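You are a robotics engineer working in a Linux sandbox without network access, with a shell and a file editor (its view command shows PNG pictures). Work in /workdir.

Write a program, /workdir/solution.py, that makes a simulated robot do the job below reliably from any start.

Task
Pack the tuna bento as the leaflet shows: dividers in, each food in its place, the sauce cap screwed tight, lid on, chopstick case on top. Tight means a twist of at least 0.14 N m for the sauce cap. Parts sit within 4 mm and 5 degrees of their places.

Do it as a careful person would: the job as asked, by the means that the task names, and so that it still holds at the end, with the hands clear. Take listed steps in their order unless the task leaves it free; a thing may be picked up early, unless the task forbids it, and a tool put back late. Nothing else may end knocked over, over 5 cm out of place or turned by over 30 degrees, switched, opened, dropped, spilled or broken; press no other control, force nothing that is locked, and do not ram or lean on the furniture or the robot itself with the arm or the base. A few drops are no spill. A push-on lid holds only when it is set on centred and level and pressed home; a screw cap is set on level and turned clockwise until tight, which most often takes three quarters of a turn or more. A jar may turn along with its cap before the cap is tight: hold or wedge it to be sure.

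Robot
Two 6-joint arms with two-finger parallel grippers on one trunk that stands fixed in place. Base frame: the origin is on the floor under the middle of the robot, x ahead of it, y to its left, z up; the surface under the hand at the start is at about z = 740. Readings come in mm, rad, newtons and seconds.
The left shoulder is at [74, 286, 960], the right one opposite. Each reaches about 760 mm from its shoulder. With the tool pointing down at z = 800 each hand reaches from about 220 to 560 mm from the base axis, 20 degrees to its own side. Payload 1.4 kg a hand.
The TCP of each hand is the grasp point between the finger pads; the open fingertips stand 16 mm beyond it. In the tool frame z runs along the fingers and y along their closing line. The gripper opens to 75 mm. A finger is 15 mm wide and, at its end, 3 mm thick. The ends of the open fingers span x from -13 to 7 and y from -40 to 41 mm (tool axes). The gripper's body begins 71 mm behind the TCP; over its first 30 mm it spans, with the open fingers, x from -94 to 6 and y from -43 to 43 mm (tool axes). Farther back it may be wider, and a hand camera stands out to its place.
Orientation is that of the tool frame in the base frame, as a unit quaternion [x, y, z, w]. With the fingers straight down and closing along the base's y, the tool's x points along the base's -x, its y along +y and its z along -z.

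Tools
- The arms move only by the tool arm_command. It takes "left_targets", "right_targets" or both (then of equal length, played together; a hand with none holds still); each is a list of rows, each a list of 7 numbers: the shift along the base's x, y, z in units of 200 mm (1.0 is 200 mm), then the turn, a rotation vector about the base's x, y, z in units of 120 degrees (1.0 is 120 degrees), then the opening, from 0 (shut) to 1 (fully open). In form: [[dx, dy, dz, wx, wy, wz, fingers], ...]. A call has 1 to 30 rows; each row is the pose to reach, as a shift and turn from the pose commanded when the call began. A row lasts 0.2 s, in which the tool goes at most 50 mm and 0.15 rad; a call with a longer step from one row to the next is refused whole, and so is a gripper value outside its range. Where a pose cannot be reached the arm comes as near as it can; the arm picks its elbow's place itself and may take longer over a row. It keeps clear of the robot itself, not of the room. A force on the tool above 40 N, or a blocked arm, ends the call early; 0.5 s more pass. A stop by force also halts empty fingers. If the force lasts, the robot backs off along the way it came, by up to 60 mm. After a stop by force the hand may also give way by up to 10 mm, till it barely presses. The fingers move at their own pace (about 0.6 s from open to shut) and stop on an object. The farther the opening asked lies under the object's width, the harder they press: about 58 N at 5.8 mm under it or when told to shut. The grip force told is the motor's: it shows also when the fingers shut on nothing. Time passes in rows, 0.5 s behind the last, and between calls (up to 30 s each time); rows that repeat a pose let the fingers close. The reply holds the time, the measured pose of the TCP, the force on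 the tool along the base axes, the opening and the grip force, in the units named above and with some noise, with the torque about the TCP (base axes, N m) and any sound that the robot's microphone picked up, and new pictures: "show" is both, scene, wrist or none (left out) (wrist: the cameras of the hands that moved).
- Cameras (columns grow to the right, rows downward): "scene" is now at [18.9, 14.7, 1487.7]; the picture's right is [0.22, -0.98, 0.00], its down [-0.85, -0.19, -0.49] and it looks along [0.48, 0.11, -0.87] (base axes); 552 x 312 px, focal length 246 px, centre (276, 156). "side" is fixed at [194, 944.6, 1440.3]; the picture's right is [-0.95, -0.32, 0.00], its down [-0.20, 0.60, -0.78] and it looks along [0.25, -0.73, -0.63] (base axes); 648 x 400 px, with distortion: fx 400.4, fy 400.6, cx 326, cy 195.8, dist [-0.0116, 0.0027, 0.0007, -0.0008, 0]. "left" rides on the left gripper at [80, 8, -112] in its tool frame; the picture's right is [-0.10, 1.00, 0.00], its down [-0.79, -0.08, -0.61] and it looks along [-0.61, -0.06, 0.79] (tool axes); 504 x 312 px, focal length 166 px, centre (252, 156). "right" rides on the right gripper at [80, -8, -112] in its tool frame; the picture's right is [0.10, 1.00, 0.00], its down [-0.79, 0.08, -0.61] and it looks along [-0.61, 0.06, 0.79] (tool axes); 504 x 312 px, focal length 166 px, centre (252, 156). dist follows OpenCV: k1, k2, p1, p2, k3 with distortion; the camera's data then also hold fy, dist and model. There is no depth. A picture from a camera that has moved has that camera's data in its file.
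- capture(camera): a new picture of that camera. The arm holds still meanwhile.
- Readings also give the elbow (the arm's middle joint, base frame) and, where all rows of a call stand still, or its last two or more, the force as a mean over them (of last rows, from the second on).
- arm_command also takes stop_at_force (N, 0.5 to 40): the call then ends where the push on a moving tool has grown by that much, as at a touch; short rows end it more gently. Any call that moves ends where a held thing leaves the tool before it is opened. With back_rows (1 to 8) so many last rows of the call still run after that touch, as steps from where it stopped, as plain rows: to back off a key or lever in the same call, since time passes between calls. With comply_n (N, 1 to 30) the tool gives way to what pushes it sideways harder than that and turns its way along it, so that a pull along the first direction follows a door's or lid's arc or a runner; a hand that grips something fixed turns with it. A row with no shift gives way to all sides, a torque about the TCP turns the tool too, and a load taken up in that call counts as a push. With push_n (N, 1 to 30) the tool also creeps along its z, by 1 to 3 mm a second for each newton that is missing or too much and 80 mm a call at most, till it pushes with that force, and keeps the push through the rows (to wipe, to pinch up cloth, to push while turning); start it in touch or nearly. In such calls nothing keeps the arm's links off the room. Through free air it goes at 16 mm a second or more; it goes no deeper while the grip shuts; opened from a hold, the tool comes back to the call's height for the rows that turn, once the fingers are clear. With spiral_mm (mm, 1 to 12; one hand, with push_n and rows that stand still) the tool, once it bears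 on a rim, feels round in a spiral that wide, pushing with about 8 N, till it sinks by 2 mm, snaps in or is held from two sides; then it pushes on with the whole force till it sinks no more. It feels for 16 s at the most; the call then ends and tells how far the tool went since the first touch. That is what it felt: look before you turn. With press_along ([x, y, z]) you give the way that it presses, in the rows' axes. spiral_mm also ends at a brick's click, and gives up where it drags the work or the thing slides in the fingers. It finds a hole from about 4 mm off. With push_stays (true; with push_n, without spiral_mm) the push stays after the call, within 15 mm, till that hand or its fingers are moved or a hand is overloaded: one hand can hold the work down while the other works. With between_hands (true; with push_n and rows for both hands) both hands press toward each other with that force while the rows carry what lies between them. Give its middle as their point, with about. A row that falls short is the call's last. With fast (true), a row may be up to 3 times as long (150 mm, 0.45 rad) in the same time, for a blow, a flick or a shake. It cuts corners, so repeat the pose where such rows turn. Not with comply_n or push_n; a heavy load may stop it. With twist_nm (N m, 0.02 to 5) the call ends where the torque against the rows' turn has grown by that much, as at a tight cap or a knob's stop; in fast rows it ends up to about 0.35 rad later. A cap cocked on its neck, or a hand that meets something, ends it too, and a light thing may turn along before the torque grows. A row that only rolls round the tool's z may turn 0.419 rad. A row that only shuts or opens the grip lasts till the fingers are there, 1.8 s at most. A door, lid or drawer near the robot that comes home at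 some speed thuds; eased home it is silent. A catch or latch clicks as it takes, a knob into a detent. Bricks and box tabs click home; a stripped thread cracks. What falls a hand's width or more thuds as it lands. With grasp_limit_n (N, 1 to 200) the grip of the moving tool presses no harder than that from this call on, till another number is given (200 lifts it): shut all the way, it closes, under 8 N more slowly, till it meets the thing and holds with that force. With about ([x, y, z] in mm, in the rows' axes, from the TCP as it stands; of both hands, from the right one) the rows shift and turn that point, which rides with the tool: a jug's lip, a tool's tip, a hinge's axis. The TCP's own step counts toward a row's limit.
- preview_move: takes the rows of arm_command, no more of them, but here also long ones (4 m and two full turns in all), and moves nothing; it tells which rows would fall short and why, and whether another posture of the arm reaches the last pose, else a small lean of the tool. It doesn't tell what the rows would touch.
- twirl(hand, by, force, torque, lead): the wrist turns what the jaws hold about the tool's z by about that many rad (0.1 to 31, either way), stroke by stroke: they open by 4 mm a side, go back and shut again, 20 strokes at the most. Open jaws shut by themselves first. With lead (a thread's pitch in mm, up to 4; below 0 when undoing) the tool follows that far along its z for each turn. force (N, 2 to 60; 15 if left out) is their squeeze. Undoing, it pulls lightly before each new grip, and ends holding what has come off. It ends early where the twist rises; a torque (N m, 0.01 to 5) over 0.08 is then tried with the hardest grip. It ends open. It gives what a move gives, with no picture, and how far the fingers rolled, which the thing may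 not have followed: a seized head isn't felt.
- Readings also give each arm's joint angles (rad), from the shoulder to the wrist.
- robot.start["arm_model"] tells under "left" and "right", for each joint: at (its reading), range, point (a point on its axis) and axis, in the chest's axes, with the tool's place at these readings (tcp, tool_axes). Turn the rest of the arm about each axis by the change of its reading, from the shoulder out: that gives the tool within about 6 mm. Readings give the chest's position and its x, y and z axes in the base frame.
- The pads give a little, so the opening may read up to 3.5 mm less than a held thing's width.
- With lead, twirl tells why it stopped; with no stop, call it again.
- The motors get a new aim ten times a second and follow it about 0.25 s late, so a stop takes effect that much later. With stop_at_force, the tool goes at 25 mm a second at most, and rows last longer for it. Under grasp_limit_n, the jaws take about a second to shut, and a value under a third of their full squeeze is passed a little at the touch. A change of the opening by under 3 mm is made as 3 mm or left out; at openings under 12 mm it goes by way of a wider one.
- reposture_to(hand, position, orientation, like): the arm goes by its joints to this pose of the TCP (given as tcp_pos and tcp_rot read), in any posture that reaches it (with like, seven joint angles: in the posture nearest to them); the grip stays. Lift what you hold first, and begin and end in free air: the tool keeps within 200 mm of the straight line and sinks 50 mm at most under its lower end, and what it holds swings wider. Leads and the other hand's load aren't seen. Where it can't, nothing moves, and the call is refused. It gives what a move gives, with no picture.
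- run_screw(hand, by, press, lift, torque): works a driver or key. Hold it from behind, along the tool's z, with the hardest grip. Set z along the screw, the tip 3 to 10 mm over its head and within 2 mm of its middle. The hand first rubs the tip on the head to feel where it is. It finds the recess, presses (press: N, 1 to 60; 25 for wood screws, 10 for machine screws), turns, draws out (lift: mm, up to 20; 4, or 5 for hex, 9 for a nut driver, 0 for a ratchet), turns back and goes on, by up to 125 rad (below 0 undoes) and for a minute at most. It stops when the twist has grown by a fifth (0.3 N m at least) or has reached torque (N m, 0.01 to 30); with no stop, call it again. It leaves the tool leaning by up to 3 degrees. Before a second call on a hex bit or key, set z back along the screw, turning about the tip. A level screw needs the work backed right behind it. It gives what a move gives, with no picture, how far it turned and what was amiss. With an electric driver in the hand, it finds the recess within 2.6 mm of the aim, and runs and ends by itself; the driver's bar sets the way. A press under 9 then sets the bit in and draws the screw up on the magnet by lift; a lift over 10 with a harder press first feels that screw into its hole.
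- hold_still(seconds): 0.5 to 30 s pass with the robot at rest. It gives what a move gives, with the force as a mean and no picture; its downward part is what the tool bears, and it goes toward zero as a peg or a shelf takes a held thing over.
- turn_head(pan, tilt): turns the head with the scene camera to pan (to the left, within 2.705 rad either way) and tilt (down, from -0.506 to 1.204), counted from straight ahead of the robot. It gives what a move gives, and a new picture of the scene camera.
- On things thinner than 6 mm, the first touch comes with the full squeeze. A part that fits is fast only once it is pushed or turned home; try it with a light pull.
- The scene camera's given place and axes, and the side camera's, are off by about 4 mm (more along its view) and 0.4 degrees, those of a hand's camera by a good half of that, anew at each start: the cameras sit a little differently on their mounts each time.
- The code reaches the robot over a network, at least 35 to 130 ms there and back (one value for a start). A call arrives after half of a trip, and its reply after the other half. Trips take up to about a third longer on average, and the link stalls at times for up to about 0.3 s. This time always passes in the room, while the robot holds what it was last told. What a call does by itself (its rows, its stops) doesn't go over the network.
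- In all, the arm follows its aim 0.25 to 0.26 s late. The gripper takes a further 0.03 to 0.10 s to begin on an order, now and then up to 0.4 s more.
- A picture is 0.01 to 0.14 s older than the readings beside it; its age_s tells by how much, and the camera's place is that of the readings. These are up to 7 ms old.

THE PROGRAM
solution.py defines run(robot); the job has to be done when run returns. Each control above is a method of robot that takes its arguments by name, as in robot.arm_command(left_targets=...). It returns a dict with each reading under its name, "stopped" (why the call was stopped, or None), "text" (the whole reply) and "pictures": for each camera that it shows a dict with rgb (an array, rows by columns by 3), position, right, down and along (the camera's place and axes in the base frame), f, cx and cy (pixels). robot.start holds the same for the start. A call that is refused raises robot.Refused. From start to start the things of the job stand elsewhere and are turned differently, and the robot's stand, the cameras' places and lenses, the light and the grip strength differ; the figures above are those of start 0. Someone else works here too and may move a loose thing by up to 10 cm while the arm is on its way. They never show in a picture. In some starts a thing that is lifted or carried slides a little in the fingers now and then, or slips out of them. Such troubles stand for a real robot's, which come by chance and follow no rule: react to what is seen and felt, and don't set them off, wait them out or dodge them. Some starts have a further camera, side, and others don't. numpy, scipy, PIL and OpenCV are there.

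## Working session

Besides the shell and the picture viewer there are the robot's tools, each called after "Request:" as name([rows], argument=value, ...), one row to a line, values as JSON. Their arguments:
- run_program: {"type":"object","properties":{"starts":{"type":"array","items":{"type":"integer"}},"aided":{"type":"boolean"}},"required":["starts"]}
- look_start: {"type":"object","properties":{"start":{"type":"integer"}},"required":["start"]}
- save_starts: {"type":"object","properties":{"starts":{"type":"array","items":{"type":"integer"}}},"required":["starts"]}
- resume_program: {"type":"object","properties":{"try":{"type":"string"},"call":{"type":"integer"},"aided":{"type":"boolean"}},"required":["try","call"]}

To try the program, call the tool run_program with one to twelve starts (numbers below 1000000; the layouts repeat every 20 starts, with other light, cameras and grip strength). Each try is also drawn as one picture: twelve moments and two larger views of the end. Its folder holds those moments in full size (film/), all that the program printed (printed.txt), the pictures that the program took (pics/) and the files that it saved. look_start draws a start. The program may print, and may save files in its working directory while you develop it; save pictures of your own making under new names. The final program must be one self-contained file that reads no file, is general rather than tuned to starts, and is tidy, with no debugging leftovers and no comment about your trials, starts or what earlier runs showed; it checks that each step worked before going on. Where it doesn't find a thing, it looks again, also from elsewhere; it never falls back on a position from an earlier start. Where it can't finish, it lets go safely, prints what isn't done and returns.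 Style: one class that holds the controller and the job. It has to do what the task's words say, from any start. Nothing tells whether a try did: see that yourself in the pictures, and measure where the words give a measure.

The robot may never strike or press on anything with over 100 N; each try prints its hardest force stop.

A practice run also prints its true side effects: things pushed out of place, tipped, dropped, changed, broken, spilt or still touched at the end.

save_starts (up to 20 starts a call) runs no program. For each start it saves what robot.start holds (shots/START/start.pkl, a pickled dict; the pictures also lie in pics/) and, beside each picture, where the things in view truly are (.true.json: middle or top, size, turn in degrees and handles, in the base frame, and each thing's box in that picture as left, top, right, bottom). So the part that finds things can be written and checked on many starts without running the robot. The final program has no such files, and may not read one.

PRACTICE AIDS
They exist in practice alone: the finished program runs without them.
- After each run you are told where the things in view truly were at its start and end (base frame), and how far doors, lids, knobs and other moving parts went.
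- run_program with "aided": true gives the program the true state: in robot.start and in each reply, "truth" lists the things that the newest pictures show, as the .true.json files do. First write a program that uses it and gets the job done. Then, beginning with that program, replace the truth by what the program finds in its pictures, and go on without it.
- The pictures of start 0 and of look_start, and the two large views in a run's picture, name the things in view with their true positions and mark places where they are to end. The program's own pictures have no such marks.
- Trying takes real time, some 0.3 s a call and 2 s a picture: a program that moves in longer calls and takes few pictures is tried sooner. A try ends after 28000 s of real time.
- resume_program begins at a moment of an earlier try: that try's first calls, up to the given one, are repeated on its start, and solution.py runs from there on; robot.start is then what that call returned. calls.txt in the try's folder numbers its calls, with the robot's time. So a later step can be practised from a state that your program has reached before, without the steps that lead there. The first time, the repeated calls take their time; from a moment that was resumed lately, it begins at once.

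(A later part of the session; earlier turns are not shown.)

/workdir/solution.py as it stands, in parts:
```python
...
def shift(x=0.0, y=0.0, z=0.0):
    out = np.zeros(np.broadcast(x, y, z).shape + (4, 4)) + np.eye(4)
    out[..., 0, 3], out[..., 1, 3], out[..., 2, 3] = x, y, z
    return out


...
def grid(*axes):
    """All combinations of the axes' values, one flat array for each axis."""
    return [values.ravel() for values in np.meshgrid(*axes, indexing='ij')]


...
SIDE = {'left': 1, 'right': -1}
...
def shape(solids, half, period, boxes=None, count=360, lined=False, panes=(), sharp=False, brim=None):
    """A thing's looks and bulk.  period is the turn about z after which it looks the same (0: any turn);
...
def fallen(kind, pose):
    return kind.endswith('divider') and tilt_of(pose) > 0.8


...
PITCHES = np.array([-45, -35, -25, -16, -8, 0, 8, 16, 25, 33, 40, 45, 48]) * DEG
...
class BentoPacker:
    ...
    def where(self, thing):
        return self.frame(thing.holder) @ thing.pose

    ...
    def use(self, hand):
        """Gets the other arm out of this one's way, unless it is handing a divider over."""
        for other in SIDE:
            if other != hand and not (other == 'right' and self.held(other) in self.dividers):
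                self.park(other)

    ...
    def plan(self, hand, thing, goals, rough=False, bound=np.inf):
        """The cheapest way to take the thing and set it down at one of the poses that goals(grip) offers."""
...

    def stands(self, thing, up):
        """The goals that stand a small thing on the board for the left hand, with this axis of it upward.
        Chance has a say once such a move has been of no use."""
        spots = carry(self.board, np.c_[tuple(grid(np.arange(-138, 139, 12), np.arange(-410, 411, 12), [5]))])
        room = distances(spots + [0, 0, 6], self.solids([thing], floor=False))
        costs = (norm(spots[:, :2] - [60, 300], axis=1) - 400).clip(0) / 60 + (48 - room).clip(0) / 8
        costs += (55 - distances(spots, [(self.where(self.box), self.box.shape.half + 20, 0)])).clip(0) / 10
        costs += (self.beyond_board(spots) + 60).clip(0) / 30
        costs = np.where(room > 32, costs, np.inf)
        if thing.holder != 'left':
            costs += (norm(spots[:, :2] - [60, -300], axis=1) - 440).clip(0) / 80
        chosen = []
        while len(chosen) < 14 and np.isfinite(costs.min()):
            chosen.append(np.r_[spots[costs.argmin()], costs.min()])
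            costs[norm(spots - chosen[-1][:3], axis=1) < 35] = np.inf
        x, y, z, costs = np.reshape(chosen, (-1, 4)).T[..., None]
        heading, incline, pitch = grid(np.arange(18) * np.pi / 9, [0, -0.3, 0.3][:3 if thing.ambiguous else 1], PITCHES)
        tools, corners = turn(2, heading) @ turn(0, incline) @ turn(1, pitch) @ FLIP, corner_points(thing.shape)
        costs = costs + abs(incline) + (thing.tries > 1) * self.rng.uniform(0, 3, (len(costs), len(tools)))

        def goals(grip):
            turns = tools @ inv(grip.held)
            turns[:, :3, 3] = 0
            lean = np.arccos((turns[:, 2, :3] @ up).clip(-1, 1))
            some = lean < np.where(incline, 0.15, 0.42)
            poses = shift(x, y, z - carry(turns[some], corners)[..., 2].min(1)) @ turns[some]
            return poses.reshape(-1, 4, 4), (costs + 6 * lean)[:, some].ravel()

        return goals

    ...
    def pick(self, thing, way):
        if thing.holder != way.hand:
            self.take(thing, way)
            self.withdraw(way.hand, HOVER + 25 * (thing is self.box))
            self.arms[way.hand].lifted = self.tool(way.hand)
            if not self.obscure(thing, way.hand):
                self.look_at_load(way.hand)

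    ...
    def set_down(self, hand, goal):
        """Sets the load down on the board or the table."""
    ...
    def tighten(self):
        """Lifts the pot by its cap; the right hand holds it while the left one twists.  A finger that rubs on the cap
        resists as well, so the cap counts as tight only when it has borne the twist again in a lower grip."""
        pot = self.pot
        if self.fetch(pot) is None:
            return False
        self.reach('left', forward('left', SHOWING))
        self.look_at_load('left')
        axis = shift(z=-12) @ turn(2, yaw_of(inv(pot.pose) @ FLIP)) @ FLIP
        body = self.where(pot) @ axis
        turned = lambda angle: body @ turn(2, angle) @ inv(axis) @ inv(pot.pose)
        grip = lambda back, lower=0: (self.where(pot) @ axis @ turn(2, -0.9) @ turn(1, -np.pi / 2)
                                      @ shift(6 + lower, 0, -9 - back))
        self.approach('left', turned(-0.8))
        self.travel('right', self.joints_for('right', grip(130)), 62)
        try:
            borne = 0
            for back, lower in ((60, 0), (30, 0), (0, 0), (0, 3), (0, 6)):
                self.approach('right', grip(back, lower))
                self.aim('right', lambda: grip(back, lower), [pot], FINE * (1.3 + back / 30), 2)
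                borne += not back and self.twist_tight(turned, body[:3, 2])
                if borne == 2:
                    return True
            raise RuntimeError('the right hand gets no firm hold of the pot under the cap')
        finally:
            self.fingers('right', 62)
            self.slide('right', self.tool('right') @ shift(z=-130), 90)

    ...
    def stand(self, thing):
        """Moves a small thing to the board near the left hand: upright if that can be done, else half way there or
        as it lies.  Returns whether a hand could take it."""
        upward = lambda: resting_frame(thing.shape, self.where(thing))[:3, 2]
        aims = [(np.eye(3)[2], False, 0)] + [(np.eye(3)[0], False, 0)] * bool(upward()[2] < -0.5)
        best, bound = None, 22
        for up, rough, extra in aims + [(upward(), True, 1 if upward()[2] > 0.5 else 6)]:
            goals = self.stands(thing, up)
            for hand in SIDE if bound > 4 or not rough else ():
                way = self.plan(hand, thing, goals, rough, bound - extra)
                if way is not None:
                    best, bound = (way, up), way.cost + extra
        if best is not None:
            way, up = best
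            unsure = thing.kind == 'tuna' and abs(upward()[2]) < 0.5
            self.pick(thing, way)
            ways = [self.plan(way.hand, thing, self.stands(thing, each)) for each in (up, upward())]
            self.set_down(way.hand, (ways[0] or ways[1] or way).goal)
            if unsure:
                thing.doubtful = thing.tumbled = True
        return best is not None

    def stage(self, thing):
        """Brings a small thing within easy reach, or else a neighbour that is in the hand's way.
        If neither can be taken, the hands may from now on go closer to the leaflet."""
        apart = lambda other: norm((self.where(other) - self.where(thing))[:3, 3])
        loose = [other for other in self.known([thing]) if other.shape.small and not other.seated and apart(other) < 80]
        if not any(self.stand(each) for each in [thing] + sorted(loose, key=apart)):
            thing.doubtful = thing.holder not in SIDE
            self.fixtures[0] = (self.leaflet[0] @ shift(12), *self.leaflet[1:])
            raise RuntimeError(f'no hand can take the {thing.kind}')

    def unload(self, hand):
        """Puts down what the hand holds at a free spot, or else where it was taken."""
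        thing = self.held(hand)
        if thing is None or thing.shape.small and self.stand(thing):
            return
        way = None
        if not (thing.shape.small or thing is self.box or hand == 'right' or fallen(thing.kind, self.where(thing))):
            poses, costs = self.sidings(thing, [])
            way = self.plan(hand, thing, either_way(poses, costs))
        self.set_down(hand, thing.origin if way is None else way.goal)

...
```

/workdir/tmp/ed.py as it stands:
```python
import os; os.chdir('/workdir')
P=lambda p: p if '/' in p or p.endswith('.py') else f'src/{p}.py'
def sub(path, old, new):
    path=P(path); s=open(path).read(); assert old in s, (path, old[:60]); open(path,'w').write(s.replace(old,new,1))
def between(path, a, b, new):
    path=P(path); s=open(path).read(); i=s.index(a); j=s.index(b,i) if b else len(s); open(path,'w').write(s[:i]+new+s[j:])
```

```bash
cd /workdir && cat src/30_plan.py && sed -n 1,107p src/35_hands.py && sed -n 160,430p src/35_hands.py
```

```text
    # ------------------------------------------------------------ keeping clear

    def solids(self, without=(), floor=True, room=True):
        solids = self.fixtures + self.floors * floor if room else []
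        for thing in self.known(without):
            if thing.holder not in SIDE and not (thing.holder == 'box' and self.box in without):
                pose, shape = self.where(thing), thing.shape
                corner = 0 if shape.period else shape.half[0]
                solids += [(pose @ shift(*middle), half, corner) for middle, half in [*shape.boxes, *shape.panes]]
        return solids

    def clearance(self, tools, balls, without=(), floor=True):
        return (distances(carry(tools, balls[:, :3]), self.solids(without, floor)) - balls[:, 3]).min(-1)

    def held(self, hand):
        return next((thing for thing in self.things if thing.holder == hand), None)

    def bulk(self, hand, opening):
        """Balls for the hand with what it holds."""
        thing, balls = self.held(hand), hand_points(opening, 8)
        if thing is None:
            balls = np.r_[balls, hand_points(opening / 3, 12)[:-len(BODY_POINTS)]]
        else:
            load = carry(thing.pose, corner_points(thing.shape))
            balls = np.r_[balls, np.c_[load, np.full(len(load), 12 * (thing is self.box))]]
        return balls

    def rough_joints(self, hand, tools):
        errors = self.arms[hand].errors
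        return inverse(hand, tools) - errors[:6] - errors[6:12] * [0, 10, 5, 1, 0, 0]

    def awkwardness(self, hand, tools):
        """How near these poses are to the ends of the arm's reach; infinite beyond them."""
        q = self.rough_joints(hand, tools)
        margin = joint_margin(q)
        return np.where(margin > 0.07, (0.3 - margin).clip(0) * 4 + stretch(q), np.inf)

    def route(self, hand, goal, balls, margin):
        """Joint angles to pass on the way to these, so that the hand keeps clear; None if there are none."""
        arm = self.arms[hand]
        ends = np.array([arm.goal, goal])
        tools = true_tool(hand, ends, 0, arm.errors)
        room = np.minimum(self.clearance(tools, balls), margin)
        inward = unit([60, 300 * SIDE[hand]] - tools[:, :2, 3])
        ways = [ends]
        for rise, pull in sorted(zip(*grid([0, 20, 45, 75, 110, 160, 220], [0, 40, 100, 170])), key=sum):
            raised = shift(*(pull * inward).T, tools[:, 2, 3].max() + rise - tools[:, 2, 3]) @ tools
            above = np.clip(self.joints_for(hand, raised), JOINT_LOW + 0.05, JOINT_HIGH - 0.05)
            ways.append(np.r_[ends[:1], above, ends[1:]])
        for way in ways:
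            path = np.vstack([np.linspace(a, b, int((abs(b - a) * JOINT_LEVER).sum() / 15) + 2)
                              for a, b in zip(way, way[1:])])
            gone = np.r_[0, np.cumsum(norm(np.diff(path, axis=0) * JOINT_LEVER, axis=1))]
            needed = np.minimum(np.minimum(room[0] + 0.15 * gone, room[1] + 0.15 * (gone[-1] - gone)), margin) - 2
            if (self.clearance(true_tool(hand, path, 0, arm.errors), balls) > needed).all():
                return way[1:]
        return None

    def travel(self, hand, goal, opening=None):
        """Takes the arm to these joint angles through free air."""
        arm = self.arms[hand]
        for _ in range(3):
            if arm.command is None:
                self.regain_command(hand)
            width = arm.width if self.held(hand) else max(arm.width, opening or 0)
            way = self.route(hand, goal, self.bulk(hand, width), arm.margin)
            if way is None:
                return False
            pace, opening = (0.6, None) if self.held(hand) else (1.0, opening)
            if self.follow(hand, self.sweep(hand, way, pace), opening):
                return True
        return False

    def slide(self, hand, tool, speed=60):
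        """Moves the tool straight to this pose, at about so many mm a second; returns whether it got there.
        It goes on if a lightly held food is reported lost, but is still felt between the pads."""
        arm = self.arms[hand]
        for _ in range(8):
            if arm.command is None:
                self.regain_command(hand)
            path = self.joints_for(hand, straight(true_tool(hand, arm.goal, arm.slack, arm.errors), tool, speed / 5))
            if joint_margin(path[-1]) < -0.01:
                return False
            if self.follow(hand, np.clip(path, JOINT_LOW, JOINT_HIGH)):
                return True
            if 'left the tool' not in arm.stop:
                break
        return False

    def park(self, hand):
        if abs(self.arms[hand].q - PARKED[hand]).max() > 0.1:
            self.travel(hand, PARKED[hand], 75)

    def use(self, hand):
        """Gets the other arm out of this one's way, unless it is handing a divider over."""
        for other in SIDE:
            if other != hand and not (other == 'right' and self.held(other) in self.dividers):
                self.park(other)

    # ------------------------------------------------------------ choosing views

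    def outlooks(self, hand, points, heights, count=9000):
        """Random poses in reach near these points, and which points each one's camera sees beside the fingers."""
        draw = lambda low, high: self.rng.uniform(low, high, count)
        x, y, _ = points[self.rng.integers(len(points), size=count)].T
        reach = heights[1] - BOARD_Z
        tools = (shift(x + draw(-reach - 60, reach / 2), y + draw(-reach - 60, reach + 60), draw(*heights))
                 @ turn(2, draw(-np.pi, np.pi)) @ turn(0, draw(-0.4, 0.4)) @ turn(1, draw(-0.7, 0.5)) @ FLIP)
        tools = tools[self.awkwardness(hand, tools) < 1]
        return tools, in_sight(hand, tools, points)

    def calibrate(self, hand, count=7):
        """Learns the arm's errors from views of the box's rim in postures that differ much.

        If the views disagree, an early one has misled the filter, and it begins anew.
        """
        self.use(hand)
        arm, visited, misses, start = self.arms[hand], [self.arms[hand].q], 0, self.snapshot()
        for _ in range(4 * count):
            if misses > 1 and len(visited) < 6:
                self.restore(*start)
                visited, misses, arm.margin = visited[:1], 0, 45
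            rim = carry(self.box.pose, corner_points(self.box.shape, 60))
            tools, shows = self.outlooks(hand, rim[rim[:, 2] > self.box.pose[2, 3]], (850, 1000), 14000)
            best = np.argsort(-shows.mean(1), kind='stable')[:150]
            best = best[self.clearance(tools[best], self.bulk(hand, 75)) > arm.margin]
            share = shows[best].mean(1)
            q = self.joints_for(hand, tools[best[share >= min(0.75, 0.9 * share.max(initial=0))]])
            novelty = norm((q[:, None] - np.array(visited)) * [2, 1.5, 1.5, 2, 2, 0.6], axis=2).min(1)
            goal = q[np.argmax(novelty - 0.2 * abs(q - arm.q).max(1))]
            if self.travel(hand, goal, 75):
                view = self.picture(hand)
                misses += 1
                if self.observe(view, self.box):
                    visited, misses = visited + [goal], misses - 1
                    arm.margin = max(15, 45 - 8 * (len(visited) - 1))
                    steep = unit((self.camera(view) - self.dividers[0].pose)[:3, 3])[2] > 0.6
                    if len(visited) > 4 and steep and self.shown(view, self.dividers[0]) > 0.7:
                        self.observe(view, self.dividers[0])
            if len(visited) > count:
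                return
        raise RuntimeError(f'the {hand} hand does not see the box where it is expected')


    def set_room(self, rack):
        """The board, the table, the leaflet and the wall, by the pose of the long divider's place in the rack."""
        rack = shift(*rack[:2, 3], BOARD_Z + 17) @ turn(2, yaw_of(rack))
        self.board = rack @ shift(57.6, 0, -22)
        self.floors = [(self.board, BOARD_HALF, 0), (shift(0, 0, TABLE_Z - 50), np.array([2e3, 2e3, 50]), 0)]
        self.leaflet = (rack @ shift(278, 50, -27) @ turn(1, 28 * DEG) @ shift(10, 0, 165),
                        np.array([10.0, 285, 140]), 0)
        self.fixtures = [self.leaflet, (rack @ shift(0, -800, 0), np.array([900.0, 100, 900]), 0),
                         (shift(0, 0, 700), np.array([165.0, 480, 195]), 0)]
        self.fixtures += [(rack @ shift(x, y, -12), np.array([8.0, 7, 5]), 0)
                          for x, span in ((0, 70), (-38, 49), (-76, 49)) for y in (-span, span)]
        self.fixtures += [(shift(x, y, 900), np.array([radius, radius, height]), radius)
                          for x, y, radius, height in ((60, 300, 75.0, 140), (60, -300, 75.0, 140), (0, 0, 60.0, 700))]

    # ------------------------------------------------------------ choosing grips and spots

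    def crowding(self, tools, widths, thing):
        """How hard it is for the open hand to get to these poses round the thing, and the best openings for it.
        A tuna slice on its side hardly shows against wood, so the hand opens wider for it."""
        faint = thing.kind == 'tuna' and tilt_of(self.where(thing)) > 1
        slack, balls = np.array([[1.5], [4], [7], [10], [14.5]])[:5 if faint else 4], hand_points(0)
        openings = np.minimum(widths + 2 * slack + np.zeros(len(tools)), 75)
        ways = backed(tools, np.array([0, 8, 20, 36])[:, None, None])
        gaps = (distances(carry(ways, opened(balls, openings)), self.solids([thing])) - balls[:, 3]).min(0)
        costs = (0.3 * (5 - gaps.min(-1)).clip(0) + 0.4 * (2.5 - gaps.min(-1)).clip(0)
                 + 0.12 * (15 - gaps[..., -len(BODY_POINTS):].min(-1)).clip(0))
        costs = np.where(np.minimum.accumulate(gaps.min(-1)) > 0.5, costs + 0.08 * (slack[-1] - slack), np.inf)[1:]
        return costs.min(0), openings[1 + costs.argmin(0), np.arange(len(tools))]

    def rough_draws(self, hand, thing, anchors, figures):
        """Seeks grips that come at the thing askew, for where it lies at the end of the arm's reach."""
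        low = np.array([-0.85, -0.42, -0.55, -1, 0] if thing.shape.small else [-0.7, 0, -0.26, 0, 0])
        high = np.array([1.25, 0.42, 0.55, 1, 1] if thing.shape.small else [0.9, 0, 0.26, 0, 0])
        rows, draws = self.rng.integers(len(anchors), size=4000), self.rng.uniform(low, high, (4000, 5))
        pose, balls, solids = self.where(thing), hand_points(0, 30), self.solids([thing])
        for step in (0.15, 0.1, 0.06, 0.04, 0.025, 0.015, 0.01):
            poses, _, costs = grip_poses(anchors[rows], figures[rows], draws)
            tools = pose @ poses
            q = self.rough_joints(hand, tools)
            short = norm((forward(hand, inverse(hand, tools)) - tools)[:, :3, 3], axis=1)
            points = carry(tools, opened(balls, figures[rows, 0] + 14))
            gap, margin = (distances(points, solids) - balls[:, 3]).min(1), joint_margin(q)
            costs += 0.5 * short + stretch(q) + 4 * (0.3 - margin).clip(0) + 50 * (0.12 - margin).clip(0)
            costs += 0.4 * (5 - gap).clip(0) + (2.5 - gap).clip(0)
            best = np.argsort(costs)[:100]
            rows, draws = np.tile(rows[best], 15), np.tile(draws[best], (15, 1))
            draws[100:] = (draws[100:] + step * (high - low) * self.rng.standard_normal((1400, 5))).clip(low, high)
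        return rows[:300], draws[:300]

    def grips(self, hand, thing, rough):
        """The grips that this hand can take on the thing, about in the order of their cost."""
        if thing.holder in SIDE:
            if thing.holder == hand:
                yield SimpleNamespace(held=inv(thing.pose), width=self.arms[hand].width, least=0, cost=0)
            return
        pose = self.where(thing)
        anchors, figures = handles(thing.kind, pose)
        rows, pitch = grid(np.arange(len(anchors)), PITCHES)
        draws = np.c_[pitch, np.zeros((len(rows), 4))]
        if rough:
            rows, draws = map(np.concatenate, zip((rows, draws), self.rough_draws(hand, thing, anchors, figures)))
        poses, held, least = grip_poses(anchors[rows], figures[rows], draws)
        least += self.awkwardness(hand, pose @ poses) + 2.5 * thing.ambiguous * (figures[rows, 0] > 40)
        least[np.isinf(self.awkwardness(hand, backed(pose @ poses, HOVER)))] = np.inf
        for failed in thing.shunned:
            least += 1.5 * (norm(untwist(inv(failed) @ pose @ poses) / [20, 20, 20, 0.5, 0.5, 0.5], axis=1) < 1)
        order = np.argsort(least)[:np.isfinite(least).sum()]
        for first in range(0, len(order), 50):
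            some = order[first:first + 50]
            widths = figures[rows[some], 0] + 3 * np.rint(5 * abs(draws[some, 1]))
            costs, openings = self.crowding(pose @ poses[some], widths, thing)
            costs[joint_margin(self.joints_for(hand, pose @ poses[some])) < 0.01] = np.inf
            for k, cost, opening in zip(some, costs, openings):
                if np.isfinite(cost):
                    yield SimpleNamespace(pose=poses[k], held=held[k], width=figures[rows[k], 0], opening=opening,
                                          least=least[k], cost=least[k] + cost)

    def plan(self, hand, thing, goals, rough=False, bound=np.inf):
        """The cheapest way to take the thing and set it down at one of the poses that goals(grip) offers."""
        best, worst = None, 50 if thing.holder == hand and not thing.shape.small else np.inf
        for grip in islice(self.grips(hand, thing, rough), 600):
            if grip.least >= bound:
                break
            poses, costs = goals(grip)
            tools = poses @ grip.held
            costs = costs + grip.cost + self.awkwardness(hand, tools)
            some = np.argsort(costs)[:min(8, (costs < bound).sum())]
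            if len(some):
                costs = (costs[some] + self.crowding(tools[some], grip.width, thing)[0].clip(0, worst)
                         + 0.3 * self.awkwardness(hand, shift(z=HOVER) @ tools[some]))
                if costs.min() < bound:
                    bound = costs.min()
                    best = SimpleNamespace(hand=hand, grip=grip, goal=poses[some[costs.argmin()]], cost=bound)
        return best

    def seats(self, thing):
        """The goals that put the thing in its place in the box.  The cap also has to be turned there."""
        poses = self.where(self.box) @ thing.place @ turn(2, np.arange(0, 2 * np.pi, thing.shape.period or np.pi / 12))
        free, rate = (0.11, 35) if thing.kind in CAPPED else (0.3 if thing.shape.period else 0.15, 8)

        def goals(grip):
            cramped = thing is self.cap and max(14 - (self.awkwardness('left', poses @ grip.held) < 1).sum(), 0)
            return poses, rate * max(tilt_of(grip.held @ FLIP) - free, 0) + 0.45 * cramped

        return goals

        room = distances(self.footprint(thing, poses[keep]), solids).min(1)
        return poses[keep][room > 12], (costs[keep] + (30 - room).clip(0) / 12)[room > 12]

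    def clearing(self, berth, things):
        """What it costs to get these things out of the way of a box at this pose, and where they would go."""
        cost, taken = 0, [(self.box, berth)]
        for k, thing in enumerate(things):
            poses, costs = self.sidings(thing, taken, things[:k])
            if not len(poses):
                return np.inf, taken
            cost, taken = cost + costs.min(), taken + [(thing, poses[costs.argmin()])]
        return cost, taken

    def box_costs(self, poses):
        """How hard it would be for the left hand to fill a box at these poses."""
        u, v, heading = np.array([(u, v, heading) for v in (-43, 43) for u, heading in (
            (-99, 0), (-63, np.pi), (63, 0), (99, np.pi))]).T
        tools = poses[:, None, None] @ shift(u, v) @ turn(2, heading) @ turn(1, np.array([[0], [0.2], [-0.2]])) @ FLIP
        costs = self.awkwardness('left', tools) + [[0], [0.5], [0.5]]
        across = poses[:, None, None] @ shift([-40, 40], 0, 13) @ turn(2, np.array([[1], [-1]]) * np.pi / 2) @ FLIP
        costs = np.c_[costs.min(1), self.awkwardness('left', across).min(1)].clip(0, 8)
        return 2 * costs.mean(1) + costs.max(1)

    # ------------------------------------------------------------ taking and setting down

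    def confirm(self, view, thing):
        """Observes the thing, allowing for a small shift if it isn't where it was."""
        if self.observe(view, thing):
            return True
        before, size = self.cov.copy(), thing.shape.half.max()
        if thing.holder in SIDE:
            self.cov[np.ix_(thing.rows, thing.rows)] += 25 * self.arms[thing.holder].sliding
        else:
            flat = (thing.shape.small
                    or self.beyond_board(carry(self.where(thing), corner_points(thing.shape, 60))).max() < 0)
            self.loosen(thing, 5, *(0, 0) if flat else (2, 2 / size), 4 / size)
        if self.observe(view, thing):
            return True
        self.cov = before
        return False

    def mistrust(self, thing):
        """Something is amiss at this thing: it is to be looked at anew, and so is what may have got next to it.
        A small one may have been tipped over."""
        thing.tumbled = thing.tumbled or thing.shape.small
        for other in self.known():
            near = norm((self.where(other) - self.where(thing))[:3, 3]) < 150
            other.doubtful = other.doubtful or other is thing or near and other.shape.small and other.holder is None

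    def obscure(self, thing, hand):
        """A red divider doesn't show against the box's red lining, and the fingers hide too much of a held food."""
        if thing.kind.endswith('divider'):
            return self.in_box(carry(self.where(thing), corner_points(thing.shape, 60))).any()
        return thing.holder == hand and thing.shape.small and thing.kind not in CAPPED

    def look(self, hand, needed=(), others=()):
        """Takes a picture in which the needed things have to be seen; the others are observed if they show."""
        view = self.picture(hand)
        for thing in others:
            if self.obscure(thing, hand):
                continue
            if thing.holder == hand or self.shown(view, thing) > 0.4:
                self.confirm(view, thing)
        for thing in needed:
            if not self.confirm(view, thing):
                thing.doubtful = True
                raise RuntimeError(f'the {thing.kind} is not where it was')
        return view

    def look_round(self, view, point, without):
        """Checks on the small things near this point."""
        for thing in self.known(without):
            loose = thing.holder not in SIDE and (not thing.seated or thing is self.pot)
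            if thing.shape.small and loose and norm(self.where(thing)[:2, 3] - point[:2]) < 85:
                if self.shown(view, thing) > 0.85 and not self.confirm(view, thing) and thing.holder is None:
                    thing.doubtful = True

    def aim(self, hand, target, watch, tolerance=FINE, looks=3):
        """Brings the tool to target(), looking anew at the watched things after each move."""
        self.look(hand, others=watch)
        for _ in range(looks):
            if abs(self.miss(hand, target()) / tolerance).max() < 1.2:
                break
            self.settle(hand, target(), tolerance)
            self.look(hand, others=watch)

    def reach(self, hand, tool, opening=None):
        self.use(hand)
        if not self.travel(hand, self.joints_for(hand, tool), opening):
            raise RuntimeError(f'the {hand} hand finds no free way')

    def approach(self, hand, tool, speed=50):
        if not self.slide(hand, tool, speed):
            raise RuntimeError(f'the {hand} hand was stopped on its way')

    def withdraw(self, hand, distance=HOVER):
        """Draws the hand up.  At the end of its reach it goes partly along its fingers, or leans outward."""
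        tool = self.tool(hand)
        axis = np.cross(unit(tool[:3, 3] - [60, 300 * SIDE[hand], tool[2, 3]]), [0, 0, 1]) @ tool[:3, :3]
        for lean in (0, 0.08, 0.16, 0.25, 0.4):
            for goal in (backed(tool, distance), backed(tool, distance / 2) @ shift(z=-distance / 2)):
                if self.slide(hand, goal @ twist(np.r_[0, 0, 0, lean * axis])):
                    return

    def fingers(self, hand, opening, rows=3, **options):
        arm = self.arms[hand]
        if arm.command is None:
            self.regain_command(hand)
        self.play(hand, [arm.command] * rows, opening, **options)
        return arm.width

    def nip(self, hand, grip):
        """Closes on a tender food and returns its width, or 0.  A bare touch is tried again.

        Under a force limit the fingers close in steps of 3 mm, the last of which may pass the limit.  So they
        begin at an opening that was set without the limit, and from which the steps end just under the food's width.
        """
        arm, opening = self.arms[hand], grip.width - 1.2
        for _ in range(10):
            for rows in (1, 2):
                self.fingers(hand, opening, rows, grasp_limit_n=1)
                if arm.squeeze > (1.2 if arm.width < opening + 0.75 else 2.3):
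                    return arm.width
            opening = min(opening, arm.width - 1.2)
            self.fingers(hand, min(opening + 9.2, grip.opening))
        return 0

    def grasp(self, hand, thing, grip):
        """Closes on the thing; its pose is from now on kept in the tool's frame."""
        arm, askew = self.arms[hand], abs(untwist(inv(grip.pose) @ grip.held)[3:])
        width = (self.nip(hand, grip) if thing.kind in TENDER
                 else self.fingers(hand, 0, grasp_limit_n=SQUEEZE.get(thing.kind, SOFT_SQUEEZE)))
        give = 5 if thing.kind in SQUEEZE else 9
        if not max(grip.width - give, 0.8) < width < grip.width + 3.5 + 25 * askew.sum():
            self.fingers(hand, grip.opening)
            self.mistrust(thing)
            raise RuntimeError(f'the fingers did not close on the {thing.kind} as they should')
        slip = untwist(inv(self.tool(hand)) @ self.where(thing) @ grip.pose) * [1, 0, 1, 0, 1, 0]
        pose = twist(slip) @ inv(grip.held)
        lever = np.eye(6)
        lever[:3, 3:] = np.cross(pose[:3, 3], np.eye(3))
        lever = np.kron(np.eye(2), pose[:3, :3].T) @ lever
        size = max(thing.shape.half.max(), 25)
        wobble = np.array([0.5 / size + 0.005, 1.2 / size, 0.3 / size]) + 0.7 * askew
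        cov, arm.sliding = (lever @ np.diag(np.square(spreads)) @ lever.T
                            for spreads in ([0.8, 0.4, 0.9, *wobble], [0.4, 0.1, 1.0, 0.002, 0.9 / size, 0.002]))
        for each in (cov, arm.sliding) * (not thing.shape.period):
            each[5], each[:, 5] = 0, 0
        self.assume(thing, self.tool(hand) @ pose, cov, hand)
        arm.hold = max(0.55 * grip.width if grip.width > 10 else 0, 0.7)
        if thing.kind == 'rice ball' and askew.sum() >= 0.1:
            thing.ambiguous = True
        if thing.ambiguous and grip.width < 40:
            self.gauge(thing, grip, askew.sum() < 0.1)
        thing.tumbled = thing.doubtful = thing.seated = False
        thing.shunned, thing.misses = [], 0

    def gauge(self, thing, grip, straight_on):
        """A thing that looks the same on its side is then narrower between the pads.  One that is held by its
        corners is wider; it is taken to be rolled a little, so that it gets set down off that edge."""
        arm, roll = self.arms[thing.holder], np.eye(4)
        width = arm.width + 0.25 * arm.squeeze
        if width > 2 * thing.shape.half[0] + 2:
            roll = turn(1, 0.3)
        elif straight_on:
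            thing.ambiguous = False
            roll = turn(1, np.pi / 2 * ((width < NARROW[thing.kind]) != (grip.width < NARROW[thing.kind])))
        axes, cov = np.kron(np.eye(2), roll[:3, :3]), self.cov[np.ix_(thing.rows, thing.rows)]
        self.assume(thing, self.where(thing) @ roll, axes.T @ cov @ axes, thing.holder)
        arm.sliding = axes.T @ arm.sliding @ axes

    def find_end(self, hand, divider):
        """Looks straight down on a divider's end, which tells where it is along its length."""
        eye = (inv(self.where(divider)) @ self.tool(hand) @ CAMERA_MOUNT[hand])[0, 3]
        way = self.where(divider)[:3, 0] * (np.sign(eye) * (divider.shape.half[0] + 8) - eye)
        self.slide(hand, shift(*way) @ self.tool(hand))
        view = self.look(hand, [divider])
        off = lengthwise(view, divider.shape, inv(self.camera(view)) @ self.where(divider))
        if abs(off) > 2:
            divider.pose = divider.pose @ shift(off)
            self.cov[divider.rows[0], divider.rows[0]] += 6

    def take(self, thing, way):
        """Comes down on the thing and closes the fingers on it."""
        hand, grip = way.hand, way.grip
        at = lambda up: backed(self.where(thing) @ grip.pose, up)
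        by_box = (thing is not self.box
                  and distances(at(0)[:3, 3], [(self.where(self.box), self.box.shape.half, 0)]) < 59)
        watch = [self.box] * bool(by_box) + [thing]
        if thing.kind in TENDER:
            self.fingers(hand, 75, 1, grasp_limit_n=200)
        self.reach(hand, at(HOVER), grip.opening)
        fresh, self.examined = self.examined is thing, None
        view = self.look(hand, [thing] * (not fresh), watch if fresh else watch[:-1])
        self.look_round(view, self.where(thing)[:3, 3], [thing])
        if thing in self.dividers and not fallen(thing.kind, self.where(thing)):
            self.find_end(hand, thing)
        if np.isinf(self.crowding(at(0)[None], grip.width, thing)[0] + self.awkwardness(hand, at(0))):
            raise RuntimeError(f'the {thing.kind} has to be taken another way')
        thing.shunned.append(at(0))
        top = carry(self.where(thing), corner_points(thing.shape))[:, 2].max()
        near, spare = min(top + 7 - (at(0) @ [0, 0, 16, 1])[2], HOVER - 10), (grip.opening - grip.width) / 2
        self.approach(hand, at(near))
        self.aim(hand, lambda: at(near), watch, FINE * np.clip(spare / 4.5, 1, 2.2))
        if thing.shape.small and abs(self.miss(hand, at(near))[1]) > spare - 2:
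            raise RuntimeError(f'the {hand} hand does not come to rest over the {thing.kind}')
        self.approach(hand, at(0), 40)
        landed = thing.shape.small and (self.tool(hand) - at(0))[2, 3] > 10
        if not landed:
            self.aim(hand, lambda: at(0), watch, FINE * 1.3, 1)
        if norm(self.miss(hand, at(0))[:3]) > 6:
            self.mistrust(thing)
            raise RuntimeError(f'the fingers do not get round the {thing.kind}')
        thing.origin = self.where(thing)
        self.grasp(hand, thing, grip)

    def pick(self, thing, way):
        if thing.holder != way.hand:
            self.take(thing, way)
            self.withdraw(way.hand, HOVER + 25 * (thing is self.box))
            self.arms[way.hand].lifted = self.tool(way.hand)
            if not self.obscure(thing, way.hand):
                self.look_at_load(way.hand)

    def look_at_load(self, hand, needed=()):
        """Things may slide in the fingers on the way: sees anew how the held one lies."""
        thing = self.held(hand)
        self.cov[np.ix_(thing.rows, thing.rows)] += self.arms[hand].sliding
        return self.look(hand, needed, [thing])

    def over(self, hand, goal, holder, up):
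        """The tool's pose that holds its load this far over a goal, given in the holder's frame."""
        return self.frame(holder) @ shift(z=up) @ goal @ inv(self.held(hand).pose)

    def release(self, hand, goal, holder, sideways):
        """Lets go of the load, which is taken to come to rest level at about the goal, and draws back."""
        thing, arm = self.held(hand), self.arms[hand]
        cost, opening = self.crowding(self.tool(hand)[None] @ shift(z=-2), arm.width, thing)
        goal, size = self.frame(holder) @ goal, thing.shape.half.max()
        level, height = levelled(thing.shape, goal)
        pose = shift(*self.where(thing)[:2, 3], carry(goal, corner_points(thing.shape))[:, 2].min() + height)
        pose = pose @ turn(2, yaw_of(self.where(thing) @ inv(goal))) @ shift(*-level[:3, 3]) @ level
        spread = self.spread(thing, pose, sideways, 0.5, min(0.6 / size, 0.01), sideways / size)
        self.assume(thing, pose, spread, holder)
        if holder == 'box':
            self.loosen(self.box, 0.5, 0, 0, 0.004)
        self.fingers(hand, opening[0] if np.isfinite(cost[0]) else arm.width + 7)
        self.withdraw(hand)

    def set_down(self, hand, goal):
        """Sets the load down on the board or the table."""
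        thing = self.held(hand)
        self.reach(hand, self.over(hand, goal, None, HOVER + 25 * (thing is self.box)))
        self.take_bearings(self.look_at_load(hand))
        if thing is self.box:
            goal = shift(*0.7 * (goal - self.where(thing))[:2, 3]) @ goal
        self.approach(hand, self.over(hand, goal, None, 8))
        if thing is not self.box:
            self.settle(hand, self.over(hand, goal, None, 8), FINE * [3, 3, 1.3, 3, 3, 3])
        self.approach(hand, self.over(hand, goal, None, -3 * (thing is self.box)), 25)
        self.leave(hand, goal)

    def leave(self, hand, goal):
        """Lets go of the load on the board or the table, and sees that it stays there."""
        thing = self.held(hand)
        self.release(hand, goal, None, 4)
        if not thing.shape.small:
            pose = self.where(thing)
            self.assume(thing, *self.resting(thing, pose, levelled(thing.shape, pose)[1])[0])
        thing.doubtful = thing.tumbled = not self.confirm(self.picture(hand), thing)
```

```bash
cd /workdir && sed -n 420,641p src/40_job.py; tail -30 runs/081_start795/printed.txt
```

```text
        for back in (0, 100):
            costs += self.awkwardness('left', backed(spots @ pose, back))
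            costs += self.awkwardness('right', spots @ inv(divider.pose) @ shift(z=-0.6 * back))
        if np.isinf(costs.min()):
            self.unload('right')
            raise RuntimeError(f'the {divider.kind} cannot be handed over')
        spot = spots[np.argmin(costs)]
        self.reach('right', spot @ inv(divider.pose))
        self.reach('left', backed(spot @ pose, 100), 25)
        self.loosen(divider, 2, 2, 0.02, 0.02)
        grip = SimpleNamespace(pose=pose, held=pose, width=5, opening=25)
        try:
            self.take(divider, SimpleNamespace(hand='left', grip=grip))
        except RuntimeError:
            self.withdraw('left', 90)
            raise
        self.fingers('right', 55)
        self.slide('right', self.tool('right') @ shift(z=-60))
        self.withdraw('left', 40)
        self.arms['left'].lifted = self.tool('left')
        self.loosen(divider, 3, 2, 0.04, 0.01)
        self.look_at_load('left')

    def place_box(self):
        """One step towards having the box where the left hand reaches all of it; True once it is there."""
        self.unload('left')
        self.clear_doubts([self.box, self.lid, self.case])
        poses = self.flat_poses(self.box, np.arange(-150, 360, 15))
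        poses = np.r_[[self.where(self.box)], poses[norm(poses[:, :2, 3] - [60, 300], axis=1) < 490]]
        points, movable = self.footprint(self.box, poses), [self.lid, self.case]
        room = distances(points, self.solids([self.box] + movable, floor=False)).min(1)
        in_way = np.array([distances(points, [(self.where(thing), thing.shape.half, 0)]).min(1) < 10
                           for thing in movable])
        costs = self.box_costs(poses) + (self.beyond_board(points).max(1) + 5).clip(0) / 12
        costs[0], in_way[:, 0] = costs[0] - 1.2 + 20 * (tilt_of(poses[0]) > 2.2 * DEG), False
        costs[1:] += (np.where(room > 22, (35 - room).clip(0) / 15, np.inf) + [1.0, 0.6] @ in_way)[1:]
        options = []
        for k in np.argsort(costs)[:25]:
            if all(costs[k] < option[0] for option in options):
                extra, taken = self.clearing(poses[k], [thing for thing, hit in zip(movable, in_way[:, k]) if hit])
                options.append((costs[k] + 0.4 * extra, k, taken))
        _, best, taken = min(options, key=lambda option: option[0])
        if len(taken) > 1:
            thing, _ = taken.pop(1)
            self.shove(thing, *self.sidings(thing, taken))
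        elif best:
            good = (costs < costs[best] + 0.5) & ~in_way.any(0) & (np.arange(len(poses)) > 0)
            self.shove(self.box, poses[good], 3 * (costs[good] - costs[best]))
        self.box_cost = self.box_costs(poses[best][None])[0]
        return not best

    def drag_box(self):
        """Slides the box with its contents back into easier reach, if there is a free way."""
        box, start = self.box, self.where(self.box)
        x, y, yaw = grid(np.arange(-120, 121, 15), np.arange(-120, 121, 15), np.arange(-4, 5) * 0.2)
        on_way = lambda share, k: shift(share * x[k], share * y[k]) @ start @ turn(2, share * yaw[k])
        poses, solids = on_way(1, slice(None)), self.solids([box], floor=False)
        costs = self.box_costs(poses) + (self.beyond_board(self.footprint(box, poses)).max(1) + 5).clip(0) / 12
        costs += 0.004 * np.hypot(x, y) + 0.5 * abs(yaw)
        now = self.box_costs(start[None])[0]
        some = np.flatnonzero(costs < now - 0.5)
        needed = min(distances(self.footprint(box, start), solids).min() - 1, 12)
        for share in (1, 0.75, 0.5, 0.25):
            some = some[distances(self.footprint(box, on_way(share, some)), solids).min(1) > needed]
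        way = self.plan('left', box, lambda grip: (poses[some], 3 * costs[some]), True) if len(some) else None
        if way is not None:
            self.take(box, way)
            self.slide('left', self.over('left', way.goal, None, 1), 30)
            self.leave('left', way.goal)
        self.box_cost = self.box_costs(self.where(box)[None])[0]

    def face_fan(self):
        """Turns the box's frame so that its front is the wall with the gold fan."""
        x, z = grid(np.r_[-12:13:4, -60:-39:4, 40:61:4], np.arange(-2, 11, 3))
        towards = np.sign((inv(self.box.pose) @ [60, 300, 0, 1])[1])
        points = carry(self.box.pose, np.c_[x, np.full(len(x), 88.5 * towards), z])
        tools, shows = self.outlooks('left', points, (810, 930), 30000)
        eyes = (tools @ CAMERA_MOUNT['left'])[:, :3, 3]
        rays = eyes - points.mean(0)
        worth = shows.all(1) * towards * (rays @ self.box.pose[:3, 1]) / norm(rays, axis=1)**2
        for k in np.argsort(-worth)[:min(60, (worth > 0).sum())]:
            clear = self.clearance(tools[k], self.bulk('left', 75)) > 20
            if clear and not hidden(eyes[k], points, self.blocks(without=[self.box])).any():
                self.reach('left', tools[k], 75)
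                view = self.look('left', [self.box])
                pixels = project(view, carry(inv(self.camera(view)), points))
                if look_up(view, pixels)[1].mean() > 0.9:
                    gold = cv2.remap(view.colour, *pixels.T[:, None].astype(np.float32), cv2.INTER_LINEAR)[0, :, 1]
                    fan = np.median(gold[abs(x) < 20]) - np.median(gold[abs(x) > 20]) > 25
                    self.front = turn(2, np.pi * (fan == (towards > 0)))
                    return True
        return False

    # ------------------------------------------------------------ the job

    def clear_doubts(self, needed):
        """Finds the needed things, and then whatever else the hands might run into unawares."""
        for thing in needed:
            self.locate(thing)
        for thing in self.things:
            if not thing.ignored:
                with suppress(RuntimeError):
                    self.locate(thing)

    def fetch(self, thing):
        """Takes the thing with the left hand, fit for its place; or else brings it nearer and returns None.
        One that has failed to go in twice is put down and taken anew."""
        for hand in SIDE:
            if self.held(hand) is not thing or thing.misses > 1:
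                self.unload(hand)
        self.clear_doubts([self.box, thing])
        strayed = self.box.shape.lined and self.box_costs(self.where(self.box)[None])[0] > self.box_cost + 1.5
        if strayed and (thing.shape.small or thing.holder != 'left'):
            self.unload('left')
            return self.drag_box()
        if thing in self.dividers and (thing.holder == 'right' or fallen(thing.kind, self.where(thing))):
            return self.raise_fallen(thing)
        bound = (2.5 if thing is self.lid else 5) + 3 * max(thing.tries - thing.shape.small, 0)
        way = self.plan('left', thing, self.seats(thing), not thing.shape.small, bound)
        thing.tries += way is None
        if way is not None and not thing.ambiguous:
            self.pick(thing, way)
            thing.tries = 0
            return inv(self.where(self.box)) @ (self.plan('left', thing, self.seats(thing)) or way).goal
        if thing.shape.small:
            self.stage(thing)
        elif thing.holder == 'left' or thing not in self.dividers:
            self.shove(thing, *self.sidings(thing, []))
        else:
            thing.doubtful = thing.tumbled = thing.tries > 2
        return None

    def fill(self):
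        """One step for the first of the things packed so far that isn't in its place; True once they all are."""
        self.clear_doubts([self.box] + self.packed)
        thing = next((thing for thing in self.packed if not self.sits(thing)), None)
        if thing in self.dividers and self.box.kind == 'divided box':
            self.square_up(thing)
            return False
        loose = thing and thing.holder == 'box' and not thing.ambiguous and (thing.shape.small or thing is self.case)
        if loose and (self.misfit(thing) < [7, 4, 10]).all():
            self.unload('left')
            self.inspect([thing])
        goal = self.fetch(thing) if thing and not self.sits(thing) else None
        if goal is not None:
            fit = {'long divider': self.slot_in, 'short divider': self.slot_in,
                   'lid': self.press_on, 'case': self.lay_on}
            fit.get(thing.kind, self.lay_in)(thing, goal)
        return all(map(self.sits, self.packed))

    def attempt(self, name, step):
        """Repeats a step until it reports success, backing off after each setback."""
        for _ in range(30):
            try:
                if step():
                    return
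            except self.setback as setback:
                print(f'{name}: {setback}')
                self.back_off()
        raise RuntimeError(f'{name} did not succeed')

    def back_off(self):
        """Lifts the hands off the work.  A large thing may have swung in the fingers, so it is lifted further."""
        for hand in SIDE:
            thing = self.held(hand)
            large = thing is not None and not thing.shape.small
            if self.tool(hand)[2, 3] < BOARD_Z + 85 + 30 * large:
                with suppress(RuntimeError):
                    self.withdraw(hand, HOVER + 35 * large)
                if large:
                    self.cov[np.ix_(thing.rows, thing.rows)] += 16 * self.arms[hand].sliding

    def pack(self, kind):
        """Puts all things of a kind in their places, the nearest first."""
        for x, y, yaw in PLACES[kind]:
            free = [thing for thing in self.things if thing.kind == kind and thing.place is None]
            thing = max(free, key=lambda thing: -1e3 if thing.pose is None
                        else self.where(thing)[1, 3] - self.where(thing)[0, 3])
            z = LID_Z if thing is self.lid else self.box_level() - BOARD_Z - 27.5 + thing.shape.half[2]
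            thing.place = self.front @ shift(x, y, z) @ turn(2, yaw * DEG)
            self.packed.append(thing)
            self.attempt(f'placing the {kind}', self.fill)

    def check_over(self):
        self.inspect([thing for thing in self.packed if thing.shape.small and self.sits(thing)])
        return self.fill()

    def steps(self):
        """The leaflet's steps, each with what it achieves."""
        def packing(*kinds):
            return lambda: [self.pack(kind) for kind in kinds]

        return [('finding the things', lambda: self.attempt('looking over the table', self.survey)),
                ('setting the box ready', lambda: self.attempt('moving the box', self.place_box)),
                ('fitting the dividers', packing('long divider', 'short divider')),
                ('finding the front of the box', lambda: self.attempt('looking for the fan', self.face_fan)),
                ('filling the back row', packing('tuna', 'omelette', 'rice ball')),
                ('filling the front row', packing('ginger cup', 'bean cup', 'roll', 'pot')),
                ('screwing the cap tight', lambda: self.attempt('sealing the pot', self.seal_pot)),
                ('checking the filling', lambda: self.attempt('checking the filling', self.check_over)),
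                ('pressing the lid on', packing('lid')),
                ('laying the chopstick case on top', packing('case'))]

    def clear_hands(self):
        """Puts down whatever is held and takes both hands away from the work."""
        for hand in SIDE:
            with suppress(*self.setback):
                self.attempt('letting go', lambda: self.unload(hand) or self.held(hand) is None)
            with suppress(*self.setback):
                self.back_off()
                self.travel(hand, PARKED[hand], 75)

    def work(self):
        steps = self.steps()
        try:
            while steps:
                steps[0][1]()
                steps.pop(0)
            print('The bento is packed.')
        except Exception as trouble:
            print(f'Giving up: {trouble}. Not done: ' + '; '.join(name for name, _ in steps) + '.')
        self.clear_hands()
[688] t=1171 done omelette KeyError: 'too many setbacks' real 1320 cpu 125
```

```bash
cd /workdir && cp solution.py final_ctx22_pre.py && cat > tmp/e1.py <<'EOF'
from ed import *
sub('40_job', "@ shift(6 + lower, 0, -9 - back))", "@ shift(8 + lower, 0, -9 - back))")
sub('40_job', "((60, 0), (30, 0), (0, 0), (0, 3), (0, 6))", "((60, 0), (30, 0), (0, 0), (0, 2.5), (0, 5))")
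sub('35_hands', '''    def stands(self, thing, up):
        """The goals that stand a small thing on the board for the left hand, with this axis of it upward.
        Chance has a say once such a move has been of no use."""''',
'''    def stands(self, thing, up, askew=False):
        """The goals that stand a small thing on the board for the left hand, with this axis of it upward, or if askew
        as nearly so as may be.  Chance has a say once such a move has been of no use."""''')
sub('35_hands', '''        heading, incline, pitch = grid(np.arange(18) * np.pi / 9, [0, -0.3, 0.3][:3 if thing.ambiguous else 1], PITCHES)
''', '''        inclines = [0, -0.3, 0.3] if thing.ambiguous or askew else [0]
        heading, incline, pitch = grid(np.arange(18) * np.pi / 9, inclines, PITCHES)
''')
sub('35_hands', "some = lean < np.where(incline, 0.15, 0.42)", "some = askew | (lean < np.where(incline, 0.15, 0.42))")
between('40_job', "        best, bound = None, 22\n        for up, rough, extra in aims", "    def stage(self, thing):", '''        best, bound = (None, upward()), 22
        for up, rough, extra in aims + [(upward(), True, 1 if upward()[2] > 0.5 else 6)]:
            goals = self.stands(thing, up)
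            for hand in SIDE if bound > 4 or not rough else ():
                way = self.plan(hand, thing, goals, rough, bound - extra)
                if way is not None:
                    best, bound = (way, up), way.cost + extra
        (way, up), unsure = best, thing.kind == 'tuna' and abs(upward()[2]) < 0.5
        if way is not None:
            self.pick(thing, way)
        elif thing.holder not in SIDE:
            return False
        for each, askew in ((up, False), (upward(), False), (upward(), True)):
            way = self.plan(thing.holder, thing, self.stands(thing, each, askew))
            if way is not None:
                break
        self.set_down(thing.holder, thing.origin if way is None else way.goal)
        if unsure or askew:
            thing.doubtful = thing.tumbled = True
        return True

''')
sub('40_job', "            thing.doubtful = thing.holder not in SIDE\n            self.fixtures[0]", "            thing.doubtful = True\n            self.fixtures[0]")
sub('40_job', "if not (thing.shape.small or thing is self.box or hand == 'right' or fallen(thing.kind, self.where(thing))):", "if not (thing is self.box or hand == 'right' or fallen(thing.kind, self.where(thing))):")
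EOF
cd tmp && python e1.py && cd .. && grep -n "left the tool" -B6 -A22 src/20_class.py | head -90; ./lg.sh 081_795 omelette 2>/dev/null | head -5; cat lg.sh; sed -n 640,660p runs/081_start795/calls.txt | cut -c1-160
```

```text
--- 081_795
[468] ===== omelette
[468] PICK omelette right [ 590.8 -145.1 761. ] tilt 0 tool tilt 25 askew 0 open 62/42 cost 0.9/2.7 -> [431.9 -20.4 761. ] yaw -20 tilt 0
[477] grasp miss [-1.1 0.4 -0.1 -0.3 -0.1 -0.3] width 40.6 force 3.2
[486] PICK omelette left [432.5 -18.7 761. ] tilt 0 tool tilt 8 askew 0 open 62/42 cost 0.5/1.2 -> [546.7 421.4 770.6] yaw -59 tilt 0
#!/bin/bash
# lg.sh RUN_START PHASE [lines] : log from that phase on
r=runs/${1/_/_start}; echo "--- $1"; sed -n "/===== $2/,\$p" $r/log.txt | grep -v '^  \|^Trace\|^$\|^During\|state saved' | sed 's/ t=[0-9.]*//; s/  */ /g' | cut -c1-230 | head -${3:-60}
640 1100.4 s reposture_to
641 1101.8 s arm_command
642 1103.8 s arm_command
643 1106.1 s arm_command
644 1106.2 s capture
645 1108.1 s arm_command
646 1108.2 s capture
647 1118.4 s arm_command
648 1120.6 s arm_command
649 1120.7 s capture
650 1122.6 s arm_command
651 1122.7 s capture
652 1123.9 s arm_command
653 1125.2 s arm_command
654 1126.3 s arm_command
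655 1127.6 s arm_command
656 1128.8 s arm_command
657 1130.0 s arm_command
658 1130.8 s arm_command
659 1130.9 s capture
660 1132.2 s arm_command
```

```bash
cd /workdir && cat exp/j1.py && grep -n "resume\|state saved\|pickle" -A3 harness.py | head -70; grep -n "rice ball" runs/081_start795/log.txt | cut -c1-220 | head -20; ls runs/081_start795 | head -30
```

```text
def experiment(s):
    s.quiet=True; go(s,*resume(s))
3:import sys, pickle, time, traceback
4-np.set_printoptions(precision=1, suppress=True, linewidth=170)
5-NAME={'closed box':'box','bento box':'box','seared tuna slice':'tuna','omelette slice':'omelette','cucumber roll':'roll','bento lid':'lid'}
6-U=np.array([1,1,1,1/DEG,1/DEG,1/DEG])
--
12:    def __init__(s,robot): s._r=robot; s.start=robot.start; s.Refused=robot.Refused; s.n=0; s.t=robot.start.get('t',0); s.last=dict(robot.start); s.f=open('calls.pkl','wb'); s.packer=None; MOCK or pickle.dump((0,'start',{},{k:v for k,v in robot.start.items() if k not in('pictures',)}),s.f)
13-    drop=None
14-    def dropped(s,kw):
15-        h,at,kind=s.drop; s.drop=None; rows=kw[h+'_targets']; k=min(max(int((at-s.t)/.2),0),27); w=min((s.last[h+'_width']+12)/75,1)
--
28:            pickle.dump((s.n,name,kw,{k:v for k,v in r.items() if k not in('pictures','truth')}),s.f); s.f.flush()
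29-            return r
30-        return call
31-class Dev(BentoPacker):
--
48:        pickle.dump(dict(n=view.n,hand=view.hand,width=view.width,gains=view.gains,kind=thing.kind,held=thing.holder,stats=s.stats[:2],M0=M0,M1=M1,cov=cov,ok=ok,blocks=blocks,cam=s.camera(view)),s.obs); s.obs.flush()
49-        if not(s.quiet and ok): s.say(' see',thing.kind,thing.holder or '',untwist(inv(M0)@M1)*U if ok else 'FAILED %.2f %.2f'%s.stats[:2])
50-        return ok
51-    def layout(s):
52:        T=pickle.load(open('/workdir/tmp/truths.pkl','rb')); box=lambda L:np.array([t['centre'] for t in L if t['name']=='bento box'][0])
53-        return min(range(20),key=lambda n:norm(box(T[n])-box(s.robot.start['truth'])))
54-    def force(s,hand='left'): return np.array(s.robot.last.get(hand+'_mean force',s.robot.last[hand+'_ft_force']))
55-    def save(s,name):
56:        pickle.dump({k:v for k,v in vars(s).items() if k not in('robot','obs','t0','setback')},open(name+'.state','wb')); s.say('state saved',name); open(name+'.stamp','w').write(repr((s.robot.t,list(s.robot.last['left_tcp_pos']))))
57-    def load(s,path):
58:        d=pickle.load(open(path,'rb')); d.pop('stats',0); new=s.things; vars(s).update(d)
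59-        for a in s.arms.values(): vars(a).setdefault('gaps',[]); vars(a).setdefault('pace',1.); vars(a).setdefault('squeeze',0); vars(a).setdefault('stop','')
60-        for t,n in zip(s.things,new): v={**vars(n),**vars(t)}; vars(t).clear(); vars(t).update(v); t.shape=SHAPES[t.kind]
61-    def hold_pot(s):
--
136:def resume(s):
137-    import glob
138-    for f in sorted(glob.glob('/workdir/runs/*/*.stamp'))[::-1]:
139-        t,p=eval(open(f).read())
5:[65] t=175  look for rice ball [703.9  17.6 754.5] 30 from 59 0.65 tilt 0
128:[646] t=1108 PICK rice ball left [706.   18.6 755. ] tilt 0 tool tilt 50 askew 9 open 51/31 cost 6.5/9.3 -> [431.9 -20.4 767.7] yaw 130 tilt 10
129:[679] t=1151  GAUGE rice ball 35.4 31.0 []
134:placing the rice ball: the left hand finds no free way
136:placing the rice ball: no hand can take the rice ball
138:placing the rice ball: no hand can take the rice ball
140:placing the rice ball: no hand can take the rice ball
142:placing the rice ball: no hand can take the rice ball
144:placing the rice ball: no hand can take the rice ball
146:placing the rice ball: no hand can take the rice ball
148:placing the rice ball: no hand can take the rice ball
150:placing the rice ball: no hand can take the rice ball
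152:placing the rice ball: no hand can take the rice ball
166:RuntimeError: no hand can take the rice ball
box.stamp
box.state
calls.pkl
calls.txt
dividers.stamp
dividers.state
fan.stamp
fan.state
film
film.png
log.txt
obs.pkl
omelette.stamp
omelette.state
pics
printed.txt
solution.py
survey.stamp
survey.state
tuna.stamp
tuna.state
```

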